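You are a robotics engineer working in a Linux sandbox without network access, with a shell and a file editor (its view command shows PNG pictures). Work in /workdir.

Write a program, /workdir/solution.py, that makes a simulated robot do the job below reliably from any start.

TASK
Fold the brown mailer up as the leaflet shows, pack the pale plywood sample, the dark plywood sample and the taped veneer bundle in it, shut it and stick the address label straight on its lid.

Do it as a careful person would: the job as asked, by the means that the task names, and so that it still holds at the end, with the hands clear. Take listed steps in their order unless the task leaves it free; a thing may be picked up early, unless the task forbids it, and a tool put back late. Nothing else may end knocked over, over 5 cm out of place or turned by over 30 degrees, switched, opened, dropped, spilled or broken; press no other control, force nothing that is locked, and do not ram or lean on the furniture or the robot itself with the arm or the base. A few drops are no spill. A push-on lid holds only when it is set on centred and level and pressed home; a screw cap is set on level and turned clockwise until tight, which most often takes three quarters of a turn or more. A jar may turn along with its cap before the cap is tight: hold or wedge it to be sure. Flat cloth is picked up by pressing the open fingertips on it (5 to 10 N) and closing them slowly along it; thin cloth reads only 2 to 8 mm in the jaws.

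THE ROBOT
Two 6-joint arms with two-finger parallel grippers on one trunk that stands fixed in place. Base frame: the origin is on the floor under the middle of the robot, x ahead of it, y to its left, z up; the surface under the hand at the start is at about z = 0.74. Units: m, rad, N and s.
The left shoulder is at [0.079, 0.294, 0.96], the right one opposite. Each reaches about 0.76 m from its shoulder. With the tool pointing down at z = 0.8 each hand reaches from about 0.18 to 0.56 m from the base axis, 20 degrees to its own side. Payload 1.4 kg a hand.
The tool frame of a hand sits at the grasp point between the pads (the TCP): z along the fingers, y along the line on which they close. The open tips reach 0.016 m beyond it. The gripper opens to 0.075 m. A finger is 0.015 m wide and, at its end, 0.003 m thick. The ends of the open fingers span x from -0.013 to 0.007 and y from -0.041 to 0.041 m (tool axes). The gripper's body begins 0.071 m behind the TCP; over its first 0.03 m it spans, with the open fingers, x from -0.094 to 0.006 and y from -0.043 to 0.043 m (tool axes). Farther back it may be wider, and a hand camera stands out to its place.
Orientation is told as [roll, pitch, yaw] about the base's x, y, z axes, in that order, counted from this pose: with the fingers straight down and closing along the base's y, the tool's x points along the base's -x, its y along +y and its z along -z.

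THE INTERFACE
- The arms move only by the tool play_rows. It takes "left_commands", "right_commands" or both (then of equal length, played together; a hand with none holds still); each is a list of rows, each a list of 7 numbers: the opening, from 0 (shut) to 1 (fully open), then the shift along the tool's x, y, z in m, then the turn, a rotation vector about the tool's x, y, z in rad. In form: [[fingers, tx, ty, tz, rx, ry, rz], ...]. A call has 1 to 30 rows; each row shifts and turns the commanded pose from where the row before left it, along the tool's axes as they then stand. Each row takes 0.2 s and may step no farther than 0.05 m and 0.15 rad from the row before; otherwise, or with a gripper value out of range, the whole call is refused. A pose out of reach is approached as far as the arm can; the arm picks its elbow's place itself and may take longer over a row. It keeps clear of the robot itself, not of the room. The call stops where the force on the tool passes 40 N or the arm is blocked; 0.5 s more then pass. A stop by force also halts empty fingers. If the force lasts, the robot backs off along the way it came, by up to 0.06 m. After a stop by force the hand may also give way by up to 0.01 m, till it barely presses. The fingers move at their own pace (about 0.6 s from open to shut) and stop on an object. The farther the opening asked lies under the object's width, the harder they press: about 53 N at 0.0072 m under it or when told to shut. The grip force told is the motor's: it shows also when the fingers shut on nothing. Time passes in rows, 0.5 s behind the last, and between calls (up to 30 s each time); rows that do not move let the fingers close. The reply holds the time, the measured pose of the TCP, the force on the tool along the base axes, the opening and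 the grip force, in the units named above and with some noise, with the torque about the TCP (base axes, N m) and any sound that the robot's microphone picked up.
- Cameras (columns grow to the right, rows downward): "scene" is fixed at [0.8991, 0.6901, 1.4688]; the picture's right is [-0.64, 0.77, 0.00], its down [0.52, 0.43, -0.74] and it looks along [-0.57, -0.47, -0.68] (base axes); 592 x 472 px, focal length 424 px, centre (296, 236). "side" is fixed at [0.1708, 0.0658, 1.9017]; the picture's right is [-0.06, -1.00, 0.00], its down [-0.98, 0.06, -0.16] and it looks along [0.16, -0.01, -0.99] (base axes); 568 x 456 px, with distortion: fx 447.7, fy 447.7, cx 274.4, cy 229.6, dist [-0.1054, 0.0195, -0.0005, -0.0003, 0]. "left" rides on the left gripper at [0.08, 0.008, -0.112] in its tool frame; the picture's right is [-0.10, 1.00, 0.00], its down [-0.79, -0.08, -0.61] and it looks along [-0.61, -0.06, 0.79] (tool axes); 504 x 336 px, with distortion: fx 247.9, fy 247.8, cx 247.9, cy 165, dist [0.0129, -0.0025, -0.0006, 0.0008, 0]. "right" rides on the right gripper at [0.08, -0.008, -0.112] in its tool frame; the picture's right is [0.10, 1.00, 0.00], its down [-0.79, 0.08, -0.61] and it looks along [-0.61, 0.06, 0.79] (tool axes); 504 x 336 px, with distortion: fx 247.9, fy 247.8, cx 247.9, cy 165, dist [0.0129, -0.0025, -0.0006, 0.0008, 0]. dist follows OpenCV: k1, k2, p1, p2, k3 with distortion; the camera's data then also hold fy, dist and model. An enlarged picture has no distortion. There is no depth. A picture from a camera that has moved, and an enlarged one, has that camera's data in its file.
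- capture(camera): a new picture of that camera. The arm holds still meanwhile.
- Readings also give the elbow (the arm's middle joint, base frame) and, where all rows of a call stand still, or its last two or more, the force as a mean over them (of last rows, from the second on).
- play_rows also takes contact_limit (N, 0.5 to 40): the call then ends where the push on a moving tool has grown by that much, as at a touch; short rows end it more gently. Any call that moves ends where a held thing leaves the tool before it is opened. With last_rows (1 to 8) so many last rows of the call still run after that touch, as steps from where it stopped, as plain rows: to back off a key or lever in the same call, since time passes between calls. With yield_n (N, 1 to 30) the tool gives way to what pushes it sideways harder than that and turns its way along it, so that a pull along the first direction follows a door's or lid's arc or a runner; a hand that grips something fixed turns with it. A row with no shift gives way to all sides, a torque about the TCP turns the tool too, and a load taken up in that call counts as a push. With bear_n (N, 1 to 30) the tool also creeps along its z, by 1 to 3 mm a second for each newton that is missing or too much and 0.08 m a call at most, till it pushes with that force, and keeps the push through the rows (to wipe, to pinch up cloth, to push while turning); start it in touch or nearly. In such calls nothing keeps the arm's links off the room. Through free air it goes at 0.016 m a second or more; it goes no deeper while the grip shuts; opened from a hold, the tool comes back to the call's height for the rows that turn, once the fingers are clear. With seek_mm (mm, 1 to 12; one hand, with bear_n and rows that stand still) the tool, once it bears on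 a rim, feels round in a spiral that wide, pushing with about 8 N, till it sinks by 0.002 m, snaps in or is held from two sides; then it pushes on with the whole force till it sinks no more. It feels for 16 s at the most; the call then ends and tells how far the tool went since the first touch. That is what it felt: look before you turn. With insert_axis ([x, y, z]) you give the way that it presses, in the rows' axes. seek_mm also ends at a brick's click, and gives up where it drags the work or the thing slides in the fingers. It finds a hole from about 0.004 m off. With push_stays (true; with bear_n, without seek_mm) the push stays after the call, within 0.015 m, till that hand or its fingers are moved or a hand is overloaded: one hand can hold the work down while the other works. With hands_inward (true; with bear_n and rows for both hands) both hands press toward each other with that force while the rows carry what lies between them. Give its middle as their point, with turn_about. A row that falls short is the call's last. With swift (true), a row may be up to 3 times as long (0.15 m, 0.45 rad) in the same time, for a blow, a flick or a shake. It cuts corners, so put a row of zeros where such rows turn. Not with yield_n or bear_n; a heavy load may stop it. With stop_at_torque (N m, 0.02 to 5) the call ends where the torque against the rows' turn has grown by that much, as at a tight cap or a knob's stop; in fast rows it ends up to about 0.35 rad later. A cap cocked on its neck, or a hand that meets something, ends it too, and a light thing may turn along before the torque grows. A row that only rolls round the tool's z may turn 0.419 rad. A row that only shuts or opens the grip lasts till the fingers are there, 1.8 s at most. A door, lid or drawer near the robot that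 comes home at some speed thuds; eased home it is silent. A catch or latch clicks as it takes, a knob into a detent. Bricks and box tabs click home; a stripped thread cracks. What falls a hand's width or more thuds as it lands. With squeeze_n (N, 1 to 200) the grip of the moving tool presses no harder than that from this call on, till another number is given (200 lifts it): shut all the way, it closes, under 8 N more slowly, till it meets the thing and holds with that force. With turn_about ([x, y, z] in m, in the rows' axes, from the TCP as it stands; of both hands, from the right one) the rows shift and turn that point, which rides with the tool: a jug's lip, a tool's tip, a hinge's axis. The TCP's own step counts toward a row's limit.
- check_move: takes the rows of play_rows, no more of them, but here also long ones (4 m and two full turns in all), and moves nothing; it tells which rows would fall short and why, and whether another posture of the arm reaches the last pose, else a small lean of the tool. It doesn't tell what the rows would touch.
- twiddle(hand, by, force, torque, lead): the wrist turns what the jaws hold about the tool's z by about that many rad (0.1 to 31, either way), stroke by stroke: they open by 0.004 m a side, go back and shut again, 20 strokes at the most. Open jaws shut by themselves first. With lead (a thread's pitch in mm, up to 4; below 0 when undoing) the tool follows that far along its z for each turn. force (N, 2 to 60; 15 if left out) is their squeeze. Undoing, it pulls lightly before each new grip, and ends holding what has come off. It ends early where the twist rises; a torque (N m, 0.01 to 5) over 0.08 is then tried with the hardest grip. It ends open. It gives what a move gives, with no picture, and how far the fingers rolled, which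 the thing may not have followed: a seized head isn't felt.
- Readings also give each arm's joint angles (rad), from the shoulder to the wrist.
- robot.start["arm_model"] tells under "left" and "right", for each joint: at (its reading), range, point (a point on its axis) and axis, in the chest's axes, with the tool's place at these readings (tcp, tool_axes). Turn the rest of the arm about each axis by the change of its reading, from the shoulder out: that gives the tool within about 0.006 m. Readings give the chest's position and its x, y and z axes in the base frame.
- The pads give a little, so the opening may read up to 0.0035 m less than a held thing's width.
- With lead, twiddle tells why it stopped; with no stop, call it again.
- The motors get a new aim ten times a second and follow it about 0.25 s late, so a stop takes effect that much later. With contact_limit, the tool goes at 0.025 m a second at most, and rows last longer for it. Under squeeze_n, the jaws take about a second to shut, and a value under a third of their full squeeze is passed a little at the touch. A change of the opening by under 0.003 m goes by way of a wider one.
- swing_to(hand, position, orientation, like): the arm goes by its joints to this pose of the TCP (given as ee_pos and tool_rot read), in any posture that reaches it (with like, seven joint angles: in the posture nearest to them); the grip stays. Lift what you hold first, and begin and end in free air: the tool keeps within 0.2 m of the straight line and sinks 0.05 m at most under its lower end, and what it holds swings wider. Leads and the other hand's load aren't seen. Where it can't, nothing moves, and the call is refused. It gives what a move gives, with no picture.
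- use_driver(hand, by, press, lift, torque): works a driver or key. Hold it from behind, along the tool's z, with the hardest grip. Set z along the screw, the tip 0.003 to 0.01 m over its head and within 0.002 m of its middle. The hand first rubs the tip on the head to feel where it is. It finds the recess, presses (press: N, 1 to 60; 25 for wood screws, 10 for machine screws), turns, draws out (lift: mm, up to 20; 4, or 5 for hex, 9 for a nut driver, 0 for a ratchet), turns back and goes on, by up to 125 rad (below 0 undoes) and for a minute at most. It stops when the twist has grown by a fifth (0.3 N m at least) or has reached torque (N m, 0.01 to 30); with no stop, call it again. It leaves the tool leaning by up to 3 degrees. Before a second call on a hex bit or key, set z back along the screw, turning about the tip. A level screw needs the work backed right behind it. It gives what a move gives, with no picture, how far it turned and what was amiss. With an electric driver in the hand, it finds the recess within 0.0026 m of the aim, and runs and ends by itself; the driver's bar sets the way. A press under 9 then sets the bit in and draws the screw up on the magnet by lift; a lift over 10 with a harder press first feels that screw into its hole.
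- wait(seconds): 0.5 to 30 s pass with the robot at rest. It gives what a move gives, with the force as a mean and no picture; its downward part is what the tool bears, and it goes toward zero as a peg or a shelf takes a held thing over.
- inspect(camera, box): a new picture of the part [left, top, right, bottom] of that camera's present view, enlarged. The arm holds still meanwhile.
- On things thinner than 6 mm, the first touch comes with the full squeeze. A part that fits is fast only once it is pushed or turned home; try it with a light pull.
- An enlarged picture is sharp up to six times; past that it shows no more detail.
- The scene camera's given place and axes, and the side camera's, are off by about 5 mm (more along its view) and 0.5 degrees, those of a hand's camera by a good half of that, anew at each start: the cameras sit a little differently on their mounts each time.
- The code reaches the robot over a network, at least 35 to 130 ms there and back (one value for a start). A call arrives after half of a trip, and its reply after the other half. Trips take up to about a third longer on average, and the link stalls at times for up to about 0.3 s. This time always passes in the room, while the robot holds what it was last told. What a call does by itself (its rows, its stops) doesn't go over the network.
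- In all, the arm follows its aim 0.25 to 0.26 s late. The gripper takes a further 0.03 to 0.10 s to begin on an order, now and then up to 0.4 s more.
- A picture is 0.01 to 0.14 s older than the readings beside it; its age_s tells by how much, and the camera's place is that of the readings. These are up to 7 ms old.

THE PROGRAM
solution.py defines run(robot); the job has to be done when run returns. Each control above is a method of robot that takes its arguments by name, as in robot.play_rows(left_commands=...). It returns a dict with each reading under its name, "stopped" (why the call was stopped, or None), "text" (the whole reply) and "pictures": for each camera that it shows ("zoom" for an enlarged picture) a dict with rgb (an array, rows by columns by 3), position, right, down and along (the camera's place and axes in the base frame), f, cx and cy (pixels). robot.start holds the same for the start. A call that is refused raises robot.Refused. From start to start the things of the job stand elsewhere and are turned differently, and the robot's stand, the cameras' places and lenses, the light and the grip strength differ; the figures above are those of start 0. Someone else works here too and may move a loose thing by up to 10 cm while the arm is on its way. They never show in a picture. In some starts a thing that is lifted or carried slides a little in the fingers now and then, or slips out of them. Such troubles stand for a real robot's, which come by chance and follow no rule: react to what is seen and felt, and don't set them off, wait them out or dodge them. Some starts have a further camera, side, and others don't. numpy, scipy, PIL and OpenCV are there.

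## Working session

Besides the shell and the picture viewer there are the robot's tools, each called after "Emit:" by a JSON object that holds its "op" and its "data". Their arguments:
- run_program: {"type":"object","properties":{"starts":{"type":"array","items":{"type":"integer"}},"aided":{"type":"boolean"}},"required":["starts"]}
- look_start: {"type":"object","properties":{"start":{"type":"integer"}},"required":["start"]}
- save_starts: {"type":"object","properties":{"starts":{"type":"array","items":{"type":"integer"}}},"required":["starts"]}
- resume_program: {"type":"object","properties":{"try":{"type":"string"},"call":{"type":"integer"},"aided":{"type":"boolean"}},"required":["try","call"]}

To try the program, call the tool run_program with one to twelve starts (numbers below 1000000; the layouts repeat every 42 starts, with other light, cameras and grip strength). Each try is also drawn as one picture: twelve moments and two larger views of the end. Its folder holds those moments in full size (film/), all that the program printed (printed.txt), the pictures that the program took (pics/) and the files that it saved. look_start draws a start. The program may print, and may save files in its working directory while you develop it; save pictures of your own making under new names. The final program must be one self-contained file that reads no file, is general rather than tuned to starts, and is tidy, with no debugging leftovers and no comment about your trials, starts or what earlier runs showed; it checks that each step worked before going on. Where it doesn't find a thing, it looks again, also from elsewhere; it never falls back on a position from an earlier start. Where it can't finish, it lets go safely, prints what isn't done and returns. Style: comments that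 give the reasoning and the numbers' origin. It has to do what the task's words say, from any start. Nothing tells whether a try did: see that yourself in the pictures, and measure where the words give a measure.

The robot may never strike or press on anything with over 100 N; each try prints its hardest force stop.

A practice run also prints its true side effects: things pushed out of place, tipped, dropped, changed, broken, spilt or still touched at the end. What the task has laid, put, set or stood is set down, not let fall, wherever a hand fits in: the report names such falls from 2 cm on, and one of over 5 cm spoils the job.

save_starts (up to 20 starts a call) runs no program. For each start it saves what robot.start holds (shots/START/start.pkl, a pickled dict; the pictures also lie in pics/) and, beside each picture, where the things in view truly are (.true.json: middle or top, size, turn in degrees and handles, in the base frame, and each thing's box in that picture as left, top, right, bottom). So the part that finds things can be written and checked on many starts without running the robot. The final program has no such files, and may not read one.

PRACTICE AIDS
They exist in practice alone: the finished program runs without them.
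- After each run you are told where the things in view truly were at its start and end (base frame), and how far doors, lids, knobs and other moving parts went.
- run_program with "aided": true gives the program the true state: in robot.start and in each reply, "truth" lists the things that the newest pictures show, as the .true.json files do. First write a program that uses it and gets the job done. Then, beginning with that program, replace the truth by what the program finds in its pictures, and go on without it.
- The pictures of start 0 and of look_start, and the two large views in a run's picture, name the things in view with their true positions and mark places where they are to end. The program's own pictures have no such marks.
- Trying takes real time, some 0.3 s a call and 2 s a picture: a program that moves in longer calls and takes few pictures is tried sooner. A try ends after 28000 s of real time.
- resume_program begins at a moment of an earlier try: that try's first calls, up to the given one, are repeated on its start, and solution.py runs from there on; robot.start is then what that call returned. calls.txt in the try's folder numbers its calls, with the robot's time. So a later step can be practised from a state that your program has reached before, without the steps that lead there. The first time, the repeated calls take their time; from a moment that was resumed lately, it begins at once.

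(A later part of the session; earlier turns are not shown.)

```bash
cd /workdir; cat src/ops.py
```

```text
STIFF={'fw':.45,'bw':.5,'l':.45,'tf':.43,'fe':.145,'be':.145,'ow':.3,'wt':.3,'iw':.3,'lw':.27}
def stiffness(n): return STIFF.get(n) or STIFF[n[1:]]
def moment(n,th,rest): return 1000*stiffness(n)*rad(max(0,min(th-rest,.36*th+10)))
def sprung(th): return max(0,min(.6*th,.75*(th-18)))
def bent(ang,**k): return dict(ang,**k)
class Hinge:
    """the crease of panel n, abreast of its point x, y"""
    def __init__(s,ang,n,x,y):
        parent,at,out,_=PANELS[n]; R,t=fold(ang)[parent]; s.r=(A([x,y])-at)@out; s.name=n; s.x,s.y=x,y
        s.c=R@[*(A([x,y])-s.r*A(out)),1.5]+t; s.e=R@[*out,0]; s.n=R[:,2]
    def out(s,th): return s.e*np.cos(rad(th))+s.n*np.sin(rad(th))
    def at(s,th,r,off): return s.c+r*s.out(th)-(off+1.5)*s.out(th+90)
    def polar(s,p,off):
        a,b=(p-s.c)@s.e,(p-s.c)@s.n; r=np.hypot(a,b); return (deg(np.arctan2(b,a)+np.arcsin(min(1,(off+1.5)/r)))+90)%360-90,r
def between(x,xs,Rs):
    u=np.interp(x,xs,range(len(xs))); i=min(int(u),len(xs)-2); return Rs[i]@expm((u-i)*logm(Rs[i].T@Rs[i+1]))
def grab(b,h,way,N=12):
    """takes the front wall from above, sets it upright and leans on it"""
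    g=wall_grip(way,b.ang,28); travel(b,h,g.but(p=g.p-55*g.R[:,2]),28); b.go({h:g},v=14); b.grip(h,0,hold=3,squeeze_n=50); b.show('grab',[h])
    b.go({h:[g.but(g=0,F=-6*Z),wall_grip(way,UP[way[0]],0,N)]},v=8,w=.06,tag='handle'); b.handle=way
def hold(b,h,g,N=19):
    if hasattr(g,'way'): return grab(b,h,g.way)
    travel(b,h,g.but(p=g.p-45*g.R[:,2]),g.g); b.go({h:g.by(0,0,10)}); b.go({h:g.by(0,0,0)},v=6); b.go({h:g.but(F=-N*Z)},tag='hold')
def unhold(b,h,far=45):
    if b.handle:
        g=wall_grip(b.handle,UP[b.handle[0]],28); b.handle=None; b.go({h:g.but(g=0,F=-3*Z)}); b.go({h:g},rows=4,squeeze_n=200); return b.go({h:g.but(p=g.p-55*g.R[:,2])},v=20)
    g=b.goal(h).but(F=0*Z); b.go({h:[g,g.but(p=g.p-far*g.R[:,2])]})
def park(b,*hands):
    for h in hands or sorted(NAME,key=lambda h:-b.at(h)[2]):
        travel(b,h,WATCH,75)
        if b.arm[h].astray or np.abs(b.arm[h].qm-b.arm[h].q).max()>.02: b.anchor(h)
def sweep(b,h,p,Rs,offs,rest,step,most):
    """carries the finger round the crease. The arm is soft, so it leans on with most of the crease's force, and adds what its lag shows to be missing"""
    H=p.H; aimed=None; th=p.ths[0]; extra=0; along=lambda a,v:np.interp(a,p.ths,v)
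    for i in range(24):
        th,r=H.polar(b.at(h),along(th+step/2,offs))
        if th>p.ths[-1]-2: break
        if aimed is not None:
            lag=aimed-th
            if extra>=most and lag>.8*asked: break
            extra=np.clip(extra+.02*most*(lag-1)*r/50,-.3*most,most)
        aimed=min(th+step,p.ths[-1]+2); asked=aimed-th; mid=(th+2*aimed)/3; want=along(aimed,p.radii)
        F=(.75*moment(H.name,aimed,rest)/want+extra)*(H.out(mid+90)-H.out(mid)*np.tan(rad(12*np.clip((r-want)/5+1,0,1.6))))
        b.go({h:G(H.at(aimed,r+np.clip(want-r,-5,3),along(aimed,offs))+along(aimed,p.shifts)*p.axis,between(aimed,p.ths,Rs),0,F)},v=8,tag=f'{H.name}{th:.0f}r{r:.0f}x{extra:.0f}')
    return th
class Push:
    """a fold by one finger tip: the way in, the sweep from first to goal with the tip at the panel's points spot(angle), and the way back out"""
    def __init__(s,b,n,spot,first,goal,enter,leave,also=(),along=lambda th:{}):
        s.H=Hinge(b.ang,n,*spot(first)); s.k=len(enter); s.ths=np.linspace(first,goal,int((goal-first)/24)+2); s.axis=np.cross(s.H.e,s.H.n)
        hinges=[Hinge(b.ang,n,*spot(th)) for th in s.ths]; s.radii=[e.r for e in hinges]; s.shifts=[(e.c-s.H.c)@s.axis for e in hinges]
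        s.after=bent(b.ang,**{n:max(sprung(goal),b.ang[n]) if goal>100 else goal-6}); back=np.linspace(goal,s.after[n],4)[1:]
        at=lambda th,gap,where:Contact(n,*where,bent(b.ang,**{n:th},**along(th)),gap,also,most=np.interp(th,[60,110],[30,13]) if also else 13)
        s.stages=enter+[at(th,0,spot(th)) for th in s.ths]+[at(th,gap,spot(goal)) for th,gap in zip(back,(1,2,10))]+leave(s.after)
def plan_push(b,pushes,near):
    best=(np.inf,)
    for p in pushes: best=team(b,p.stages,near and(lambda P,o:near(P,o,p)),best)
    if len(best)==1: return None
    return *best,[p for p in pushes if p.stages is best[3]][0]
def pause(b,seconds):
    while seconds>0: b.last={**b.last,**b.r.wait(seconds=min(30,seconds))}; seconds-=30
    b.truth()
def push(b,pushes,near,step=11,most=7,dwell=0,more=0):
    plan=plan_push(b,pushes,near)
    if not plan: raise Short('no plan')
    cost,h,g,stages,goals,p=plan; n=p.H.name; rest=b.ang[n]; j=p.k+len(p.ths); log('plan',n,round(cost,1),NAME[h],p.H.x,'hold',g.p,g.R[:,2].round(1),g.g)
    travel(b,h,goals[0],0); hold(b,-h,g)
    for s,e in zip(stages[1:p.k+1],goals[1:]):
        if e.p[2]<9 and not isinstance(s,Contact): b.exact(h,e,1.5,v=15,tag='in')
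        else: b.go({h:e.but(F=.6*s.n*moment(n,s.ang[n],rest)/norm(e.p-p.H.c)) if isinstance(s,Contact) else e},v=10 if isinstance(s,Contact) else 20,tag='in')
    sweep(b,h,p,[e.R for e in goals[p.k:j]],[s.off(e.R[None])[0] for s,e in zip(stages[p.k:j],goals[p.k:])],rest,step,most)
    if more:
        e=b.goal(h).but(p=b.at(h)); N=norm(e.F); b.go({h:e.but(F=-(N+2)*Z+.2*e.F*[1,1,0])},tag='down'); unhold(b,-h,110); park(b,-h); b.show('alone')
        for k in range(2,more+1,2): b.go({h:e.but(p=b.at(h),F=-(N+2+k)*Z)},tag='more')
    b.zoom('scene',p.H.c,400); pause(b,dwell); b.show('top'); F=b.goal(h).F
    b.go({h:[e.but(F=u*norm(F)*s.n) for e,s,u in zip(goals[j:j+3],stages[j:],(.35,.12,0))]},v=9,tag='out'); b.go({h:goals[j+3:]},v=25)
    if not more: unhold(b,-h)
def front_pushes(b,goal=140):
    r=b.ang['fw']; a=bent(b.ang,fw=max(r,14)); out=[]
    for x in(45,-45,22,-22,68,-68):
        enter=[Stage([x,-142,60],b.ang),Stage([x,-138,8],b.ang),Stage([x,-119,6.5+max(0,r-20)*.6],a,{'fw':12})] if r<40 else [Stage([x,-135,80],b.ang),Contact('fw',x,-108,b.ang,14)]
        out.append(Push(b,'fw',lambda th:(x,np.interp(th,[32,70,100,140],[-114,-108,-108,-114])),max(r+8,32) if r<40 else r,goal,enter,lambda e:[Stage([x,-105,100],e)]))
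    return out
def back_pushes(b,goal=140,x=80,give=.5):
    r=b.ang['bw']; out=[]
    for s,n in((1,'r'),(-1,'l')):
        lid=('l',n+'lw',n+'be'); P=lambda ang,x,y,z:on(ang,'bw',s*x,y,z); soft={k:60 for k in('bw',*lid)}; a=bent(b.ang,bw=max(r,44))
        enter=[Stage(P(b.ang,200,160,30),b.ang),Stage(P(b.ang,165,150,-14),b.ang),Stage(P(b.ang,125,140,-22),b.ang,soft),Stage(P(a,98,126,-24),a,soft)]
        out.append(Push(b,'bw',lambda th:(s*x,116),max(r,58) if r<50 else r,goal,enter,lambda e:[Stage(P(e,130,136,-22),e,soft),Stage(P(e,190,140,-20),e)],lid,lambda th:{'l':min(b.ang['l'],-give*max(0,th-110))}))
    return out
def ear_pushes(b,n,goal=150):
    """the finger slides down the ear as it folds it, which draws the wall in; a level finger would push the wall back out"""
    s=1 if n[0]=='r' else -1; k=1 if n[1]=='b' else -1; r=b.ang[n]; out=[]
    for y in((80,) if k>0 else(88,98)):
        H=Hinge(b.ang,n,s*150,k*y); clear=lambda e:Stage(H.at(e[n],H.r+12,28)+45*Z,e)
        out.append(Push(b,n,lambda th:(s*150,k*np.interp(th,[70,goal],[y,75])),r,goal,[clear(b.ang),Contact(n,s*150,k*y,b.ang,16)],lambda e:[clear(e)]))
    return out
def near_hinge(P,o,p):
    d=P-p.H.c; lever=np.abs(d@p.axis)/o; return np.where(lever<1.65,7*lever**2,np.inf)+norm(d[:,:2],axis=1)/80+abs(o-60)/20
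def ear_pose(way,t,o,y,F=0):
    s,k,cam,beta=way; out=k*Y; R0=frame(-Z*np.cos(rad(beta))-cam*X*np.sin(rad(beta)),cam*X)
    return G([s*126,k*y,2.7+5*np.sin(rad(beta))],rot(k*X,t)@R0,o,-F*Z,TIP-Y*np.sign(R0[:,1]@out)*(o/2+1.2))
def ear_stages(b,n,top):
    k=1 if n=='bw' else -1; rest=b.ang[n]; t0=max(-2.4,rest-20); ways=[(s,k,cam,beta) for s in(1,-1) for cam in(1,-1) for beta in(20,26,32,38)]; like=A([((w[3]-28)/12)**2 for w in ways])
    touch={e+p:45 for e in'rl' for p in(n[0]+'e','ow','lw')}; stages=[Posed([ear_pose(w,t0,70,58).by(0,0,45+rest*.6) for w in ways],b.ang,touch,like)]
    return ways,stages+[Posed([ear_pose(w,t,o,y) for w in ways],bent(b.ang,**{n:max(rest,t+rest-max(t0,0))}),touch) for t,o,y in[(t0,70,58)]+[(t,55,63) for t in np.linspace(t0,top,5)[1:]]]
def plan_ear(b,n):
    best=(np.inf,)
    for top in(60,50,40):
        ways,stages=ear_stages(b,n,top); k=ways[0][1]; plan=team(b,stages,lambda P,o:norm((P-[0,k*30,0])[:,:2],axis=1)/60+abs(o-56)/20)
        if plan[0]+(60-top)/4<best[0]: best=plan[0]+(60-top)/4,plan[1],plan[2],ways[stages[0].goals.index(plan[4][0])],top
        if best[0]<(70-top)/4+2: break
    return best
def take_ear(b,h,way,rest,top):
    """pinches an ear up off the table, clamps it edge to edge and tilts it, and its wall with it, to top"""
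    a=b.arm[h]; P=lambda *e:ear_pose(way,*e); up=rot(way[1]*X,rest)@Z
    for i in range(10):
        t=(-2.4,-3.4,-1.4)[i%3] if rest<5 else rest-4
        b.go({h:P(t,69,58).by(*12*up)}); b.exact(h,P(t,69,57).by(0,0,4),v=5); b.go({h:P(t,69,57,6)},rows=2)
        b.go({h:P(t,60,58,8)},rows=2,squeeze_n=10); b.go({h:P(t,62,58,8).but(g=52)},tag='shut'); t+=7
        b.go({h:P(t,a.opening,121-a.opening,8).but(g=50)},w=.035,tag='tilt'); b.go({h:P(t,55,64.6,5).but(g=43)},rows=3,hold=1,squeeze_n=35,tag='clamp')
        for goal in np.linspace(t,top,int((top-t)/15)+2)[1:]:
            if a.opening<49: break
            b.go({h:P(goal,55,64.6-goal/20,5).but(g=43).by(0,0,goal/40)},w=.05,tag='tilt'); t=goal
        log('EAR',i,a.opening)
        if a.opening>49: return
        drop_ear(b,h,way,t,20)
    raise Short('ear slips')
def drop_ear(b,h,way,t,far=55):
    e=ear_pose(way,t,62,63).by(0,0,1.5); b.go({h:e},squeeze_n=200,tag='open'); b.go({h:e.but(p=e.p-20*e.R[:,2])},v=8,tag='off'); b.go({h:e.but(p=e.p-far*e.R[:,2])})
def raise_by_ear(b,n,dwell=20):
    plan=plan_ear(b,n)
    if len(plan)==1: raise Short('no ear')
    cost,h,g,way,top=plan; log('plan ear',n,round(cost,1),NAME[h],way,top,'hold',g.p,g.R[:,2].round(1),g.g); rest=b.ang[n]
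    travel(b,h,ear_pose(way,0,70,58).by(0,0,45+rest*.6),70); hold(b,-h,g); take_ear(b,h,way,rest,top); pause(b,dwell); t=.55*top-3
    b.go({h:ear_pose(way,t,55,63,2).but(g=43).by(0,0,1.5)},w=.07,tag='back'); drop_ear(b,h,way,t); unhold(b,-h)
def slide_path(b,pose): return np.linspace([*b.c[:2],b.yaw],pose,int(max(norm(b.c[:2]-pose[:2])/25,abs(pose[2]-b.yaw)/6))+2)
def plan_haul(b,pose):
    P=slide_path(b,pose); best=(np.inf,)
    for n in('bw','fw'):
        if b.ang[n]>40: continue
        ways,stages=ear_stages(b,n,max(12,b.ang[n]+10)); last=stages[-1]; ang=last.ang
        for h in NAME:
            cost=lambda b,s:rate(b,h,A([g.p+g.R@(TIP-g.pt) for g in s.goals]),A([g.R for g in s.goals]),s.opening,s.ang,s.touch)
            c=stages[0].like+np.max([cost(b,s)[2] for s in stages],0)
            if c.min()>=best[0]: continue
            qs,_,cs=zip(*[cost(moved(b,p),last) for p in P[np.linspace(0,len(P)-1,5).astype(int)]])
            c=c+np.max([*cs,cost(moved(b,pose),stages[0])[2]],0)+np.where(np.abs(np.diff(qs,axis=0)).max((0,2))>1.5,np.inf,0)
            if c.min()<best[0]: best=c.min(),h,ways[c.argmin()],b.ang[n]
    return best
def haul(b,*pose):
    """slides the flat blank to a new pose by one of its ears"""
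    plan=plan_haul(b,pose)
    if len(plan)==1: raise Short('no haul')
    cost,h,way,rest=plan; top=max(12,rest+10); log('plan haul',round(cost,1),NAME[h],way); travel(b,h,ear_pose(way,0,70,58).by(0,0,45+rest*.6),70); take_ear(b,h,way,rest,top)
    g=ear_pose(way,top-4,55,64).but(g=43).by(0,0,4); b.go({h:[b.into(g,p) for p in slide_path(b,pose)]},v=15,w=.07,tag='haul'); b.set(*pose); drop_ear(b,h,way,top-8); b.box()
def moved(b,pose): c=copy.copy(b); c.set(*pose); return c
RAISE=((15,4,4,45,55,1.2),(35,6,6,45,55,1.5),(60,7,6,45,55,1.7),(80,7,6,45,55,2),(90,8,7,45,55,2.5))
ROLL=((90,28,12,42,55,3),(90,52,13,38,48,3.5),(90,74,13,35,40,4),(90,90,15,33,32,5),(90,90,35,35,22,4.5),(90,90,55,39,12,4),(90,89,72,43,4,3.5),(90,78,93,45,0,3.5),(90,74,104,45,0,3))
class Flap:
    """stages of a hand at side flap n. The inner finger pushes the inner wall at r from its crease, and the outer finger comes to back the outer wall"""
    def __init__(s,b,n,handle='fw'):
        s.n=n; s.s=1 if n=='r' else -1; s.ways=[(beta,cam,y) for beta in(0,10,20,30,40) for cam in(-1,1) for y in(0,-12,-22)]; s.stages=[]; s.now=bent(b.ang,**UP[handle])
    def add(s,x,z,t,o,ang,F=(0,0)):
        goals=[]
        for beta,cam,y in s.ways:
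            R=rot(Y,s.s*t)@rot(X,beta)@frame(-Z,cam*Y); goals.append(G([s.s*x,y,z],R,o,[s.s*F[0],0,F[1]],TIP-Y*np.sign(s.s*R[0,1])*o/2))
        s.stages.append(Posed(goals,ang,{s.n+k:70 for k in('ow','wt','iw','fe','be')},A([(beta/30)**2+abs(y+10)/24 for beta,_,y in s.ways])/10))
    def push(s,ow,wt,iw,r,t,f,gap=0):
        ang=bent(s.now,**{s.n+k:a for k,a in zip(('ow','wt','iw'),(ow,wt,iw))}); R,t0=fold(ang)[s.n+'iw']; x,_,z=(R@[s.s*(173.1+r),0,-1.5-gap]+t0)*[s.s,1,1]
        s.add(x,z,t,(ow>85)*np.clip((105-x)/np.cos(rad(t)),0,75),ang,f*(R[:,2]*[s.s,1,1])[::2])
def raise_flap(b,n,lift=34):
    """the mailer is lifted by its front wall, so that a finger gets under the flat flap"""
    f=Flap(b,n); x,_,z=on(f.now,n+'iw',f.s*235.8,0,0)*[f.s,1,1]; z=max(6.5,z-20)
    for e in((x+30,z+45,50),(x+20,z+2,55),(x-14,z,55)): f.add(*e,0,f.now)
    for e in RAISE[:3]: f.push(*e)
    f.push(28,3,3,45,55,0); f.push(28,3,3,90,55,0,8); plan=team(b,f.stages,None)
    if len(plan)==1: raise Short('no plan')
    cost,h,g,_,goals=plan; log('plan raise',n,round(cost,1),NAME[h],'hold',g.way)
    travel(b,h,goals[0],0); hold(b,-h,g); b.go({-h:[g,g.by(0,0,lift)]},v=8,tag='lift')
    b.go({h:goals[1]},v=15); b.go({h:goals[2]},v=6,tag='under'); b.go({-h:[g,g.but(F=-13*Z)],h:goals[3]},v=6,tag='lower')
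    b.go({h:goals[4:6]},v=10,tag='raise'); b.go({h:goals[6:]},v=15,tag='out'); unhold(b,-h)
REROLL=((90,72,56,45,18,4),(90,78,72,45,8,4))+ROLL[-2:]
def roll_stages(b,n,handle,dr=0):
    f=Flap(b,n,handle); ow,wt,iw=(b.ang[n+k] for k in('ow','wt','iw'))
    if wt<25:
        f.push(ow,wt,iw,90,55,0,15); f.push(ow,wt,iw,45,55,0,15)
        for e in RAISE:
            if e[0]>ow: f.push(*e)
        for e in ROLL: f.push(*e[:3],e[3]+dr*(e[2]<60),*e[4:])
    else:
        for th,r,t,o,back,F in((ow,50,55,75,60,0),(ow,50,55,75,10,0),((ow+90)/2,48,55,75,0,1.5),(90,46,55,75,0,3),(90,42,40,68,0,3)):
            ang=bent(f.now,**{n+'ow':th}); x,_,z=on(ang,n+'ow',f.s*(103.3+r),0,0)*[f.s,1,1]+rot(Y,t)@[-o,0,back]; f.add(x,z,t,o,ang,-F*A([np.sin(rad(th)),-np.cos(rad(th))]))
        f.push(90,wt+5,iw+5,45,27,3)
        for e in REROLL: f.push(*e)
    ang=f.stages[-1].ang; f.add(94,20,0,14,ang); f.add(88,85,0,24,ang); f.add(97.5,80,0,0,ang)
    return f.stages
def roll(b,n,dr=0,squeeze=35):
    other='rl'[n=='r']; handle='fw' if b.ang[other+'ow']>80 else other+'be'; stages=roll_stages(b,n,handle,dr); plan=team(b,stages,handle); state=lambda tag:log(tag,b.clicks-clicks,[b.ang[n+k] for k in('ow','wt','iw')],b.ang['bw'],b.ang['fw'],a.opening)
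    if len(plan)==1: raise Short('no plan')
    cost,h,g,_,goals=plan; log('plan roll',n,round(cost,1),NAME[h],goals[-1].p,goals[-1].R[:,2],goals[-1].R[:,0],'hold',g.way); clicks=b.clicks; a=b.arm[h]
    travel(b,h,goals[0],goals[0].g); hold(b,-h,g); b.go({h:goals[1]},v=15,squeeze_n=12); dF=0*Z; path=goals[2:-3]
    for i,e in enumerate(path,len(ROLL)-len(path)):
        for k in range(1+2*(i>1)):
            b.go({h:e.but(F=e.F+dF)},v=8,w=.07,tag=f'roll{i}'); free=[i<5,1,1]; need=b.need(h)*free; dF=dF*free+.6*need; dF*=min(1,6/(norm(dF)+1e-6))
            if norm(need)<1.5: break
        if i==3: state('DWELT')
    shut,up,over=goals[-3:]
    for k in range(4):
        b.go({h:shut.but(g=0)},rows=3,hold=6,squeeze_n=squeeze if k<2 else 60); b.show('shut'); state('SHUT')
        if a.opening<13: break
        b.go({h:shut.but(g=a.opening+4)},hold=1); state('EASED')
    b.zoom('scene',(0,0,40),330); b.go({h:shut.but(g=0)},hold=3,squeeze_n=10); state('LIGHT')
    b.go({h:[shut.by(0,y,-z,g=0,F=-9*Z) for y,z in((8,2),(-8,4),(0,6))]},v=4,tag='slide'); state('SLID')
    b.go({h:shut.but(p=b.at(h,shut.pt))}); b.grip(h,24,squeeze_n=200); state('OPEN'); b.go({h:up},v=20,tag='up'); b.truth()
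    if b.ang[n+'ow']>80 and b.clicks==clicks:
        b.exact(h,over); b.go({h:over.by(0,0,-13)},v=5); b.go({h:over.by(0,0,-14,F=-22*Z)},tag='press'); pause(b,3); b.zoom('scene',(0,0,40),330); state('PRESSED'); b.go({h:[over.by(0,0,-13),over.by(0,0,15)]})
    unhold(b,-h); state('ROLLED')
def carry(b,x,y,yaw):
    """one hand takes the front wall from above and slides the mailer to a new pose"""
    P=slide_path(b,(x,y,yaw)); Rw,t=fold(b.ang)['fw']; up=-Rw[:,1]; touch={'fw':60}
    goals=[G(Rw@[u,-103,1.5]+t,rot(Rw[:,2],beta)@frame(-up,cam*X),26) for u in(30,-30) for beta in range(-40,41,10) for cam in(1,-1)]; best=(np.inf,)
    for h in NAME:
        p=A([g.p for g in goals]); R=A([g.R for g in goals]); c=rate(b,h,p+45*up,R,26,b.ang,touch)[2]+np.abs(R[:,:,2]@X)
        c=c+np.max([rate(moved(b,pose),h,p,R,26,b.ang,touch)[2] for pose in P[np.linspace(0,len(P)-1,5).astype(int)]],0)
        if c.min()<best[0]: best=c.min(),h,goals[c.argmin()]
    if len(best)==1: raise Short('no carry')
    c,h,g=best; log('carry',c,h,g.p,g.R[:,2]); travel(b,h,g.by(*50*up),g.g); b.go({h:g},v=12); b.grip(h,0,hold=3,squeeze_n=30); b.show('held')
    path=[G((moved(b,pose).c+rot(Z,pose[2])@g.p-b.c)@b.M,b.M.T@rot(Z,pose[2])@g.R) for pose in P]; b.go({h:path},v=15,w=.07,tag='carry')
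    b.grip(h,g.g,squeeze_n=200); e=path[-1].but(g=g.g); b.go({h:e.by(*50*(e.R@g.R.T@up))},v=20,tag='up'); b.box()
def cheapest(b,h,ways,like,touch):
    """ways[k][i] is the goal of way k at moment i; gives the cost of each way"""
    cost=A(like,float)
    for goals,t in zip(zip(*ways),touch): cost=cost+rate(b,h,A([g.p+g.R@(TIP-g.pt) for g in goals]),A([g.R for g in goals]),goals[0].g,b.ang,t)[2]
    return cost
def transfer(b,n,places,z=0):
    """takes sample n across its width and sets it down at the best of these places (pose and cost), z above the table"""
    grips=[(G([u,0,4+5*abs(np.sin(rad(beta)))],rot(Y,beta)@frame(-Z,cam*X),72),(beta/30)**2+abs(u)/15) for beta in range(-45,46,9) for cam in(1,-1) for u in(0,-14,14)]
    ways=[]; like=[]
    for g,c in grips:
        for pose,k in places:
            for turn in(0,180):
                take=b.into(g,b.things[n]); put=b.into(g,(*pose[:2],pose[2]+turn)).by(0,0,z,g=56)
                ways.append([take,take.by(0,0,50),take.by(0,0,95),put.by(0,0,95-z),put.by(0,0,35),put]); like.append(c+k)
    cost,h,way=min(((c.min(),h,ways[c.argmin()]) for h in NAME for c in[cheapest(b,h,ways,like,[{n:40,'table':15}]*3+[{n:40,'table':15,'base':15}]*3)]),key=lambda e:e[0])
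    if cost==np.inf: raise Short('no transfer')
    take,above,high,over,_,put=way; log('transfer',n,round(cost,1),NAME[h],take.p,take.R[:,2],put.p); travel(b,h,above,72)
    before=b.things[n]; b.zoom(NAME[h],take.p,200); b.box()
    if norm(np.subtract(before,b.things[n]))>4: return transfer(b,n,places,z)
    b.go({h:take},v=15,tag='at')
    b.grip(h,40,hold=3,squeeze_n=30); b.show('held'); b.go({h:high.but(g=40)},v=25); del b.blocks[n]; travel(b,h,over,load=58)
    b.go({h:put.by(0,0,25,g=40)},v=25); b.go({h:put.but(g=40,F=-2*Z)},v=6,tag='down'); b.grip(h,58,squeeze_n=200); b.go({h:over.but(g=58)},v=25,tag='up')
def label_grips():
    return [(G([0,-32,0],rot(Z,az)@aim(tilt,90,roll),36),((tilt-65)/15)**2+(az/25)**2) for tilt in(45,55,65,75,85) for az in(0,-20,20,-40,40) for roll in(90,-90)]
def take_label(b,place,z):
    ways=[]; like=[]
    for g,c in label_grips():
        take=b.into(g,b.things['label']).by(0,0,75); put=b.into(g,place).by(0,0,z+3,g=0); back=-take.R[:,2]*[1,1,0]
        ways.append([take.by(*35*back),take,take.by(*30*back+50*Z,g=0),put.by(0,0,50),put]); like.append(c)
    c=cheapest(b,RIGHT,ways,like,[{'feeder':20}]*3+[{'base':20,'l':20}]*2); log('label',c.min(),ways[c.argmin()][1].R[:,2])
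    if c.min()==np.inf: raise Short('no label')
    return ways[c.argmin()]
def leeway(b,pose):
    """the least gap between the mailer and the things on the table at this pose, and on the way there"""
    T=fold(b.ang); P=np.vstack([EDGE_AT[EDGE_PANEL==i][::2]@R.T+t for i,(R,t) in enumerate(T.values())])
    gaps=[min(k.away(P@rot(Z,p[2]).T+[*p[:2],TABLE]).min() for k in b.blocks.values()) for p in slide_path(b,pose)]
    return gaps[-1],min(gaps[1:])-min(gaps[0],15)
def places(b,best,spread):
    """poses for the mailer, the better ones first"""
    found=[]
    for d in[A([x,y,a]) for x in(0,-30,30,-60) for y in(0,40,80,120,-40) for a in(0,10,-10,20)]:
        gap,way=leeway(b,best+d)
        if gap>12 and way>-3: found.append((((d/spread)**2).sum()+(max(0,60-gap)/25)**2,tuple(best+d)))
    return [p for _,p in sorted(found)]
```

```bash
cd /workdir; cat src/end.py src/x11.py; cat tools/o.py
```

```text
def clasp(n,way,ang,o=0,back=0,F=(0,0,0)):
    """the jaws across panel n: their tips at its point, pointing along d in its plane"""
    at,d,cam=way; R,t=fold(ang)[n]; z=R@d; u=cam*R[:,2]; return G(R@[*at,1.5]+t-back*z,np.c_[np.cross(u,z),u,z],o,F)
def wing_pushes(b,n,goal=156):
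    """the finger takes the wing low down, where it has little leverage on the lid's crease"""
    s=1 if n[0]=='r' else -1; r=b.ang[n]; out=[]
    for x,y in((137,180),):
        H=Hinge(b.ang,n,s*x,y); clear=lambda e:Stage(H.at(e[n],H.r+30,28)+25*Z,e)
        out.append(Push(b,n,lambda th:(s*x,y),r,goal,[clear(b.ang),Contact(n,s*x,y,b.ang,16)],lambda e:[clear(e)],along=lambda th:{'l':b.ang['l']+7*np.cos(rad(th))*min(1,(th-r)/20)}))
    return out
def tuck_ways():
    return [(((s*x,y),[-s*np.sin(rad(lean)),-np.cos(rad(lean)),0],cam),(lean/90)**2) for lean,x,y in((0,0,260),(10,20,260),(20,25,261),(30,30,262),(40,36,263),(50,42,264),(60,48,266)) for s in(1,-1) for cam in(1,-1)]
def twist_stages(b,n,ways,path):
    ways,like=zip(*ways); angs=[b.ang]
    for k in path:
        a,e=angs[-1],bent(angs[-1],**k); m=int(max(abs(e[j]-a[j]) for j in k)/25)+1
        angs+=[{j:a[j]+(e[j]-a[j])*i/m for j in a} for i in range(1,m+1)]
    stage=lambda ang,*k:Posed([clasp(n,w,ang,*k) for w in ways],ang,{n:90},A(like)/6)
    return [stage(b.ang,28,62),stage(b.ang,28)]+[stage(a,3) for a in angs[1:]]+[stage(angs[-1],18),stage(angs[-1],18,62)]
def plan_twist(b,n,ways,path,near=None):
    stages=twist_stages(b,n,ways,path)
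    if near: return team(b,stages,near)
    best=(np.inf,)
    for h in NAME:
        options=choices(b,h,stages); cost,goals=chain(options) if options else(np.inf,0)
        if cost<best[0]: best=cost,h,None,stages,goals
    return best
def twist(b,n,ways,paths,near=None,press=0,dwell=14):
    """grips panel n and turns it about its creases; the first of the paths that the arm can follow is taken"""
    for path in paths:
        plan=plan_twist(b,n,ways,path,near)
        if len(plan)>1: break
    else: raise Short('no twist')
    cost,h,g,stages,goals=plan; log('plan twist',n,round(cost,1),NAME[h],path,goals[1].p,goals[1].R[:,2],goals[1].R[:,0],g and g.p); travel(b,h,goals[0],28)
    if g: hold(b,-h,g)
    b.go({h:goals[1]},v=12,tag='at'); b.grip(h,0,hold=3,squeeze_n=45); b.show('held')
    for i in range(2,len(goals)-2):
        before,now,after=(s.ang for s in stages[i-1:i+2]); b.go({h:goals[i].but(g=0,F=-press*fold(now)['l'][0][:,1])},v=10,w=.08,tag='twist')
        if any(before[k]<now[k]>after[k] for k in now): pause(b,dwell); b.show('top'); b.zoom('scene',(0,0,120),420)
    b.go({h:goals[-3].but(g=0)}); b.go({h:goals[-2]},hold=2,squeeze_n=200,tag='open'); b.go({h:goals[-1]},v=15,tag='off')
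    if g: unhold(b,-h)
def near_middle(P): return norm(P[:,:2],axis=1)/50
def close_stages(b,x=0,rB=40):
    """the open jaws straddle the lid's front edge, one tip on the lid and one on the tuck flap"""
    ways=[(x,lean,cam,more) for x in(0,35,-35) for lean in(0,15,-15,30,-30,40,-40) for cam in(1,-1) for more in(0,8)]; like=A([(lean/30)**2+abs(x)/50+more/16 for x,lean,_,more in ways]); stages=[]
    touch={'l':70,'tf':70}
    def add(th,phi,r,t,back=0,wider=0,press=0):
        ang=bent(b.ang,l=th,tf=phi,fw=90); T=fold(ang); goals=[]; nl=T['l'][0][:,2]; nt=T['tf'][0][:,2]
        for x,lean,cam,more in ways:
            R=rot(X,t+more)@rot(Y,lean)@frame(-Z,cam*X); u=R[:,1]*np.sign(R[1,1]); clear=abs(np.sin(rad(lean)))*5
            if press: p=on(ang,'l',x,124.3+r,-clear); o=wider; F=press*nl
            else:
                B=on(ang,'tf',x,244.2+r,-clear); o=(on(ang,'l',0,200,-clear)-B)@nl/(u@nl); p=B+o*u; rA=(p-on(ang,'l',x,124.3))@T['l'][0][:,1]
                Mt=.68*moment('tf',phi,b.ang['tf']); F=nt*Mt/r+nl*(not wider)*max(0,.9*moment('l',th,b.ang['l'])-Mt*(1+120*np.cos(rad(phi))/r))/rA; o=min(75,o+wider); p=B+o*u
            goals.append(G(p-back*R[:,2],R,o,F*(not back),TIP+(R.T@u)*o/2))
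        stages.append(Posed(goals,ang,touch,like/10))
    th,phi=b.ang['l'],b.ang['tf']; add(th,phi,45,0,40,20); add(th,phi,45,0,8,20)
    for e in((3,65,45,0,0,16),(6,85,45,0,0,12),(10,102,44,0,0,6),(16,112,43,0),(30,114,42,0),(45,114,rB,0),(56,114,rB,3),(61,114,rB,6),(66,112,rB-2,10)):
        if e[1]>phi: add(max(e[0],th+e[0]/3),*e[1:])
    for th,r,o,press in((70,62,75,4),(79,70,75,4),(88,78,75,4)): add(th,90,r,15,0,o,press)
    add(90,90,78,15,40,75,1)
    return stages
def solo_plan(b,stages):
    best=(np.inf,)
    for h in NAME:
        options=choices(b,h,stages); cost,goals=chain(options) if options else(np.inf,0)
        if cost<best[0]: best=cost,h,None,stages,goals
    return best
def close(b):
    plan=solo_plan(b,close_stages(b))
    if len(plan)==1: raise Short('no close')
    cost,h,_,stages,goals=plan; log('plan close',round(cost,1),NAME[h],goals[4].p,goals[4].R[:,2],[round(g.g) for g in goals]); travel(b,h,goals[0],goals[0].g); b.go({h:goals[1]},v=12,tag='at'); dF=0*Z
    for i,e in enumerate(goals[2:-1]):
        for k in range(3):
            b.go({h:e.but(F=e.F+dF)},v=7,w=.07,tag=f'close{i}'); need=b.need(h); dF=dF+.6*need; dF*=min(1,5/norm(dF))
            if norm(need)<1: break
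        if i in(2,4,6,7,8,9): b.zoom('scene',(0,0,80),320); b.last={**b.last,**b.r.capture(camera=NAME[-h])}
    b.go({h:e.but(p=b.at(h,e.pt),F=-12*Z)},tag='press'); pause(b,15); b.show('pressed'); b.go({h:e.but(p=b.at(h,e.pt),F=0*Z)}); b.go({h:goals[-1]},v=10,tag='off')
def pack(b):
    for n,(x,z) in zip(('pale','taped','dark'),((-30,3),(30,3),(0,21))):
        b.box(); b.blocks.pop('pale',0) if z>3 else 0; b.blocks.pop('taped',0) if z>3 else 0
        transfer(b,n,[(b.world(x,4,90),0)],z); park(b); look(b)
def stick(b):
    f=b.blocks['feeder']=copy.copy(b.feeder); f.half=f.half-[12,12,6]; del b.blocks['label']; h=RIGHT; pre,take,up,over,put=take_label(b,b.world(20,0,0),66.5); P=take.p
    def see():
        b.zoom('scene',b.at(h),260); t=b.th['address label']; log('LAB',b.M.T@(A(t['centre'])*1000-b.c),t['yaw']-b.yaw,t['tilt'],t['size'])
    travel(b,h,pre,36); b.go({h:take},v=10,tag='at'); b.grip(h,0,hold=4,squeeze_n=20); b.show('held')
    b.go({h:take.by(*(up.p-P)*.3,g=0)},v=5,tag='peel'); b.go({h:up},v=8,tag='up'); travel(b,h,over); see(); b.go({h:put},v=6,tag='put'); see()
    R=LEANS[56]; p=np.tile([20,25,68.],(len(R),1)); _,B,c=rate(b,-h,p,R,40,b.ang,{'l':20}); ok=c<np.inf; c[ok]+=crowd(apart(B[ok],b.balls(h))); log('press',c.min())
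    if c.min()==np.inf: raise Short('no press')
    hold(b,-h,G(p[0],R[c.argmin()],40),10); see(); b.grip(h,10,hold=3); back=-put.R[:,2]*[1,1,0]; b.go({h:put.by(*(35*back+3*Z),g=10)},v=4,tag='off'); see(); b.go({h:put.by(*(45*back+50*Z),g=40)},tag='off'); unhold(b,-h); see()
LK=open('looks.pkl','wb')
def retreat(b):
    for h in NAME:
        if norm(b.at(h)[:2])<260 and b.at(h)[2]<260:
            g=b.goal(h).but(p=b.at(h),F=0*Z); b.go({h:g.but(g=min(75,b.arm[h].opening+14*(b.arm[h].opening>1)))},squeeze_n=200); g=b.goal(h); b.go({h:g.but(p=g.p-70*g.R[:,2])},v=20)
    b.handle=None; park(b)
def look(b):
    cams=[c for c in('side','scene','left','right') if c in b.cams or c=='scene']; seen=set()
    for c in cams: b.zoom(c,(0,10,70),560); seen|={t['name'] for t in b.last.get('truth',[])}
    b.box(); log('ANG',b.last['t'],{k:round(v) for k,v in b.ang.items() if abs(v)>2})
    pickle.dump(dict(t=b.last['t'],nz=b.nz,cams=cams,th=b.th,ang=b.ang,seen=seen,arm={h:dict(a.state(),qm=a.qm) for h,a in b.arm.items()}),LK); LK.flush()
def until(b,done,step,tries=3):
    for i in range(tries):
        if done and done(b.ang): return
        try: step(i); park(b); ok=True
        except Short as e: log('RETRY',e); retreat(b); ok=False
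        look(b)
        if ok and not done: return
    if not(done and done(b.ang)): raise Short('gave up')
def first(b,options,*a,**k):
    for pushes in options:
        try: return push(b,pushes,near_hinge,*a,**k)
        except Short as e:
            if str(e)!='no plan': raise
    raise Short('no plan')
def clear_away(b):
    for n in('pale','dark','taped'):
        x,y,_=b.things[n]
        if abs(y)<400 and x<600 or abs(y)<300:
            spots=[A([u,v*np.sign(y),750]) for u in range(350,561,35) for v in range(450,581,32)]
            places=[((*p[:2],yaw),abs(p[0]-400)/100+abs(abs(p[1])-490)/100) for p in spots if all(k.away(p)>72 for m,k in b.blocks.items() if m!=n) for yaw in(0,60,120)]
            transfer(b,n,sorted(places,key=lambda e:e[1])[:18]); park(b); b.zoom('scene',(0,0,0),1500); b.box()
def upheld(b): c=copy.copy(b); c.ang=bent(b.ang,fw=UPRIGHT); return c
def run(robot):
    b=Rig(robot); goals=(144,140,136)
    try:
        survey(b); park(b); look(b); clear_away(b); until(b,None,lambda i:haul(b,*places(b,A([440,10,-115]),[30,80,12])[0]))
        for n in('fw','bw'): until(b,lambda a:a[n]>14+8*(n=='bw'),lambda i:raise_by_ear(b,n,10))
        until(b,lambda a:a['bw']>60,lambda i:first(b,(back_pushes(b,g) for g in(130,126,121)),most=9,dwell=15))
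        until(b,lambda a:a['fw']>66,lambda i:first(b,(front_pushes(b,g) for g in goals),most=9,dwell=10))
        until(b,None,lambda i:carry(b,*places(b,A([425,0,-90]),[30,60,10])[0]))
        for n in('rbe','rfe','lbe','lfe'): until(b,lambda a:a[n]>70,lambda i:push(b,ear_pushes(upheld(b),n,136),None,22,3,dwell=10))
        for n in'rl': until(b,lambda a:a[n+'ow']>15,lambda i:raise_flap(b,n))
        for n in'rl': until(b,lambda a:a[n+'ow']>85,lambda i:roll(b,n,(0,-12)[VAR%2],(35,60)[VAR%2]))
    except Short as e: log('FAIL',e); return look(b)
    def tuck(): until(b,lambda a:a['tf']>42,lambda i:twist(b,'tf',tuck_ways(),[[{'tf':g,'l':-8},{'l':0,'tf':.6*g-3}] for g in(95,88,80)],press=3))
    def wing(n): until(b,lambda a:a[n]>65,lambda i:push(b,wing_pushes(b,n),None,16,4,dwell=12),2)
    for step in(lambda:until(b,None,lambda i:carry(b,410,0,-90)),lambda:wing('rlw'),lambda:wing('llw'),lambda:pack(b),tuck,lambda:until(b,None,lambda i:close(b),1),lambda:stick(b)):
        try: step()
        except Short as e: log('FAIL',e); retreat(b); look(b)
    park(b); pause(b,20); look(b)
# offline planner bench
import os,sys,time
os.chdir('/tmp'); CMD=None
for _n in('lib','geo','vis','plan','ops','end'): exec(open(f'/workdir/src/{_n}.py').read())
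os.chdir('/workdir')
class Off(Rig):
    def __init__(s,pose,**ang):
        s.ang=dict({k:0 for k in PANELS},**ang); s.set(*pose); s.blocks={}; s.things={}; s.arm={h:type('a',(),{'cal':USUAL*0}) for h in NAME}
def taz(R):
    z=R[:,2]; t=deg(np.arccos(-z[2])); az=deg(np.arctan2(z[1],z[0])); r=logm(aim(t,az).T@R)[2]; return f'({t:.0f},{az:.0f},{deg(r):.0f})'
def tell(b,plan,full=1):
    if not plan or len(plan)==1: print('none'); return
    cost,h,g,stages,way=plan[:5]; print(round(cost,1),NAME[h],'hold',g and (g.p,taz(g.R),g.g))
    if full:
        C=rate(b,-h,g.p[None],g.R[None],g.g,b.ang,{'base':20})[1][0] if g else None
        for s,e in zip(stages,way):
            q,B,c=rate(b,h,e.p[None],e.R[None],e.g,s.ang,s.touch,e.pt)
            print('  ',e.p.round(),taz(e.R),deg(q[0]).round(),round(c[0],1),room(b,B[0],s.ang,s.touch,1),g and round(float(apart(B,C)[0])),g and room(b,C,s.ang,{'base':20},1),f'off{s.off(e.R[None])[0]:.0f}' if hasattr(s,'off') else '')
def log(*a): VERB and print(*a)
VERB=0
def solo(b,pushes):
    best=(np.inf,'.')
    for p in pushes:
        for h in NAME:
            o=choices(b,h,p.stages)
            if o: best=min(best,(chain(o)[0],NAME[h][0]))
    return best
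def amap(f,ang,xs=(480,400,320),ys=(100,0,-100),yaws=(-180,-150,-120,-105,-90)):
    print('    '+' '.join(f'{a:<13}' for a in yaws))
    for x in xs:
        o=''
        for a in yaws:
            for y in ys:
                b=Off((x,y,a),**ang); c,h=solo(b,f(b)); o+=f'{h}{min(c,99):<3.0f}' if c<np.inf else '.   '
            o+='| '
        print(x,o)
def counts(b,h,stages):
    o=[]
    for s in stages: p,l=s.place(POSES); o.append(int((rate(b,h,p,POSES,s.opening,s.ang,s.touch)[2]+l<np.inf).sum()))
    return o
def why(b,h,stages,k):
    for s in stages:
        e=s.goals[k]; R=b.M@e.R; q,m=ik(h,b.c+b.M@e.p-R@e.pt,R); B=balls(h,q,e.g); print('  ',e.p.round(),taz(e.R),e.g,deg(q).round(),round(deg(m)),room(b,B,s.ang,s.touch,1))
def hold_near(s): return lambda P:norm((P-[-10*s,0,0])[:,:2]*[1,2],axis=1)/40+np.where(s*P[:,0]>15,np.inf,0)
def blame(b,h,stages,ks=None,label=lambda k:k):
    for k in ks or range(len(stages[0].goals)):
        o=[]
        for i,s in enumerate(stages):
            e=s.goals[k]; R=b.M@e.R; q,m=ik(h,b.c+b.M@e.p-R@e.pt,R); B=balls(h,q,e.g); bad={n:v for n,v in room(b,B,s.ang,s.touch,1).items() if v[0]<.3}
            lim=np.minimum(q-LIM[:,0],LIM[:,1]-q)
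            if deg(m)<4: o.append(f'{i}:q{lim.argmin()+1}({deg(m):.0f})')
            elif bad: o.append(f'{i}:'+','.join(f'{n}{v[1]}({v[0]})' for n,v in bad.items()))
        print(label(k),' '.join(o[:5]) or 'OK')
BOX=dict(fw=90,bw=90,rfe=90,lfe=90,rbe=90,lbe=90,row=90,low=90,rwt=90,lwt=90,riw=90,liw=90)
```

```bash
cd /workdir/runs; ls -d 057*; for d in 057_start41 057_start83; do echo == $d; awk '/^plan rlw|^plan llw/{p=1} /^ANG/{if(p)print; p=0} p' $d/log.txt | cut -c1-150 | head -48; done
```

```text
057_start33
057_start37
057_start41
057_start75
057_start79
057_start83
== 057_start41
== 057_start83
plan rlw 1.3 right 137 hold [-32.  -63.4  37.9] [ 0.3  0.  -0.9] 0
grab 735.3 L[-35 -66 35] d[-3 -2 -3] F[0 0 0] o2 box[0 -3 2]0/0 
handle 736.6 L[-35 -65 35] d[-4 0 -3] F[-2 -1 12] o2 box[0 -3 1]0/0 
in 738.0 R[138 86 116] d[-1 1 -4] F[1 2 0] 
in 739.0 R[135 69 118] d[-2 1 -2] F[1 3 -2] 
rlw-3r44x0 740.0 R[134 55 117] d[-3 -1 -3] F[1 4 -1] box[0 -3 2]0/0 rlw=8
rlw16r42x0 741.0 R[132 44 119] d[-1 3 -1] F[2 4 -1] box[0 -3 3]0/2 fw=88 rlw=13
rlw28r44x0 742.1 R[127 37 121] d[0 4 1] F[1 2 0] box[0 -3 5]0/4 
rlw41r42x0 743.1 R[121 34 121] d[1 8 1] F[2 2 0] fw=91 rlw=24
rlw49r40x0 743.9 R[114 33 123] d[1 10 3] F[4 5 -1] rlw=31
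rlw58r35x1 744.6 R[107 35 124] d[1 10 3] F[5 3 0] box[0 -4 6]0/4 
rlw67r30x1 745.4 R[97 41 128] d[-2 13 8] F[3 3 0] rlw=15
rlw86r20x1 746.4 R[92 48 128] d[2 11 7] F[5 -1 2] box[-2 -3 5]1/4 l=6
rlw104r13x1 747.6 R[90 55 126] d[3 9 6] F[6 -3 2] box[-4 -3 4]1/2 l=2 rlw=19
rlw143r6x1 748.8 R[88 76 126] d[3 22 7] F[2 3 -1] box[-4 -2 2]2/1 fw=88 rlw=21
rlw-90r16x4 750.1 R[97 81 114] d[8 1 -6] F[0 -1 1] rlw=14
rlw-58r20x3 751.3 R[108 77 113] d[2 -4 -7] F[0 -2 0] 
rlw-30r23x3 752.4 R[114 64 111] d[-1 -9 -8] F[1 3 0] 
rlw9r22x2 753.6 R[112 49 114] d[-4 -6 -6] F[2 4 -1] box[-4 -2 3]2/2 rlw=21
rlw43r24x1 754.8 R[109 42 119] d[-2 1 -1] F[3 4 0] box[-4 -2 6]2/4 fw=91 rlw=26
rlw56r25x1 755.8 R[104 43 121] d[0 8 1] F[4 5 -1] box[-4 -3 6]2/4 
rlw66r22x2 756.6 R[98 45 123] d[-1 8 2] F[4 3 0] box[-4 -3 6]1/4 rlw=20
rlw83r17x2 757.3 R[90 49 126] d[-2 9 5] F[3 -2 1] box[-5 -3 6]2/4 rlw=16
rlw116r12x1 758.3 R[86 60 124] d[2 12 4] F[5 -2 1] box[-6 -2 4]2/3 rlw=21
top 771.0 L[-38 -65 35] d[-6 -1 -2] F[-2 -2 12] o2 R[86 60 124] d[2 12 4] F[5 -2 1] box[-7 -2 4]3/3 
out 773.5 R[105 33 123] d[4 18 3] F[0 4 0] box[-4 -8 5]-1/3 rlw=25
ANG 786.1 {'rfe': 90, 'lfe': 90, 'liw': 97, 'lwt': 82, 'low': 90, 'fw': 91, 'row': 90, 'rwt': 83, 'riw': 96, 'lbe': 90, 'rbe': 90, 'bw': 91, 'rlw': 26
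plan rlw 3.4 right 137 hold [-32.  -63.4  37.9] [ 0.3  0.  -0.9] 0
grab 800.8 L[-33 -58 42] d[-1 3 4] F[-1 -1 6] o3 box[0 2 3]1/1 liw=96
handle 802.2 L[-34 -60 41] d[-3 3 3] F[0 1 15] o3 box[-1 2 7]1/5 
in 803.8 R[141 56 114] d[-1 -2 -6] F[0 -1 1] 
in 804.8 R[134 43 116] d[-1 0 -3] F[0 2 0] 
rlw26r45x0 805.9 R[126 33 118] d[-3 1 -1] F[1 1 -3] rlw=42
rlw44r42x0 806.9 R[116 24 117] d[-2 3 -1] F[2 3 -2] box[0 1 7]1/5 rlw=61
rlw61r42x0 807.9 R[105 18 115] d[-1 3 -3] F[4 1 1] box[0 1 7]0/5 rlw=82
rlw78r42x0 808.8 R[90 17 117] d[-2 4 -1] F[3 0 -1] rlw=104
rlw98r41x-1 809.8 R[71 19 121] d[-6 3 3] F[2 -1 0] box[-1 2 7]1/5 l=-2 rlw=128
rlw124r44x-1 811.0 R[56 35 121] d[-4 9 3] F[2 -2 1] box[-1 2 6]1/5 rlw=156
rlw152r42x-1 812.0 R[48 50 123] d[-3 15 4] F[1 -3 1] box[-1 2 6]1/4 bw=86 rlw=166
top 824.6 L[-35 -60 41] d[-3 4 4] F[0 0 14] o2 R[48 50 123] d[-3 15 4] F[1 -3 1] 
out 826.8 R[102 13 115] d[-1 1 -2] F[-2 1 -1] rlw=99
ANG 841.3 {'rfe': 90, 'lfe': 90, 'liw': 96, 'lwt': 84, 'low': 90, 'fw': 90, 'row': 90, 'rwt': 83, 'riw': 96, 'lbe': 90, 'rbe': 90, 'bw': 86, 'rlw': 99
plan llw 1.4 left -137 hold [ 32.  -63.4  37.9] [-0.2  0.1 -1. ] 0
grab 854.1 R[31 -61 33] d[-1 0 -5] F[0 1 1] o2 box[1 0 2]-1/0 
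handle 855.5 R[30 -63 34] d[-2 0 -3] F[0 1 9] o2 box[1 0 5]-1/3 
in 857.1 L[-140 93 116] d[-1 -2 -2] F[0 0 1] 
in 858.1 L[-135 77 118] d[-1 -1 0] F[-2 4 -1] 
llw1r44x0 859.1 L[-136 61 117] d[1 -2 -4] F[-1 3 -2] box[1 0 5]0/3 llw=10
```

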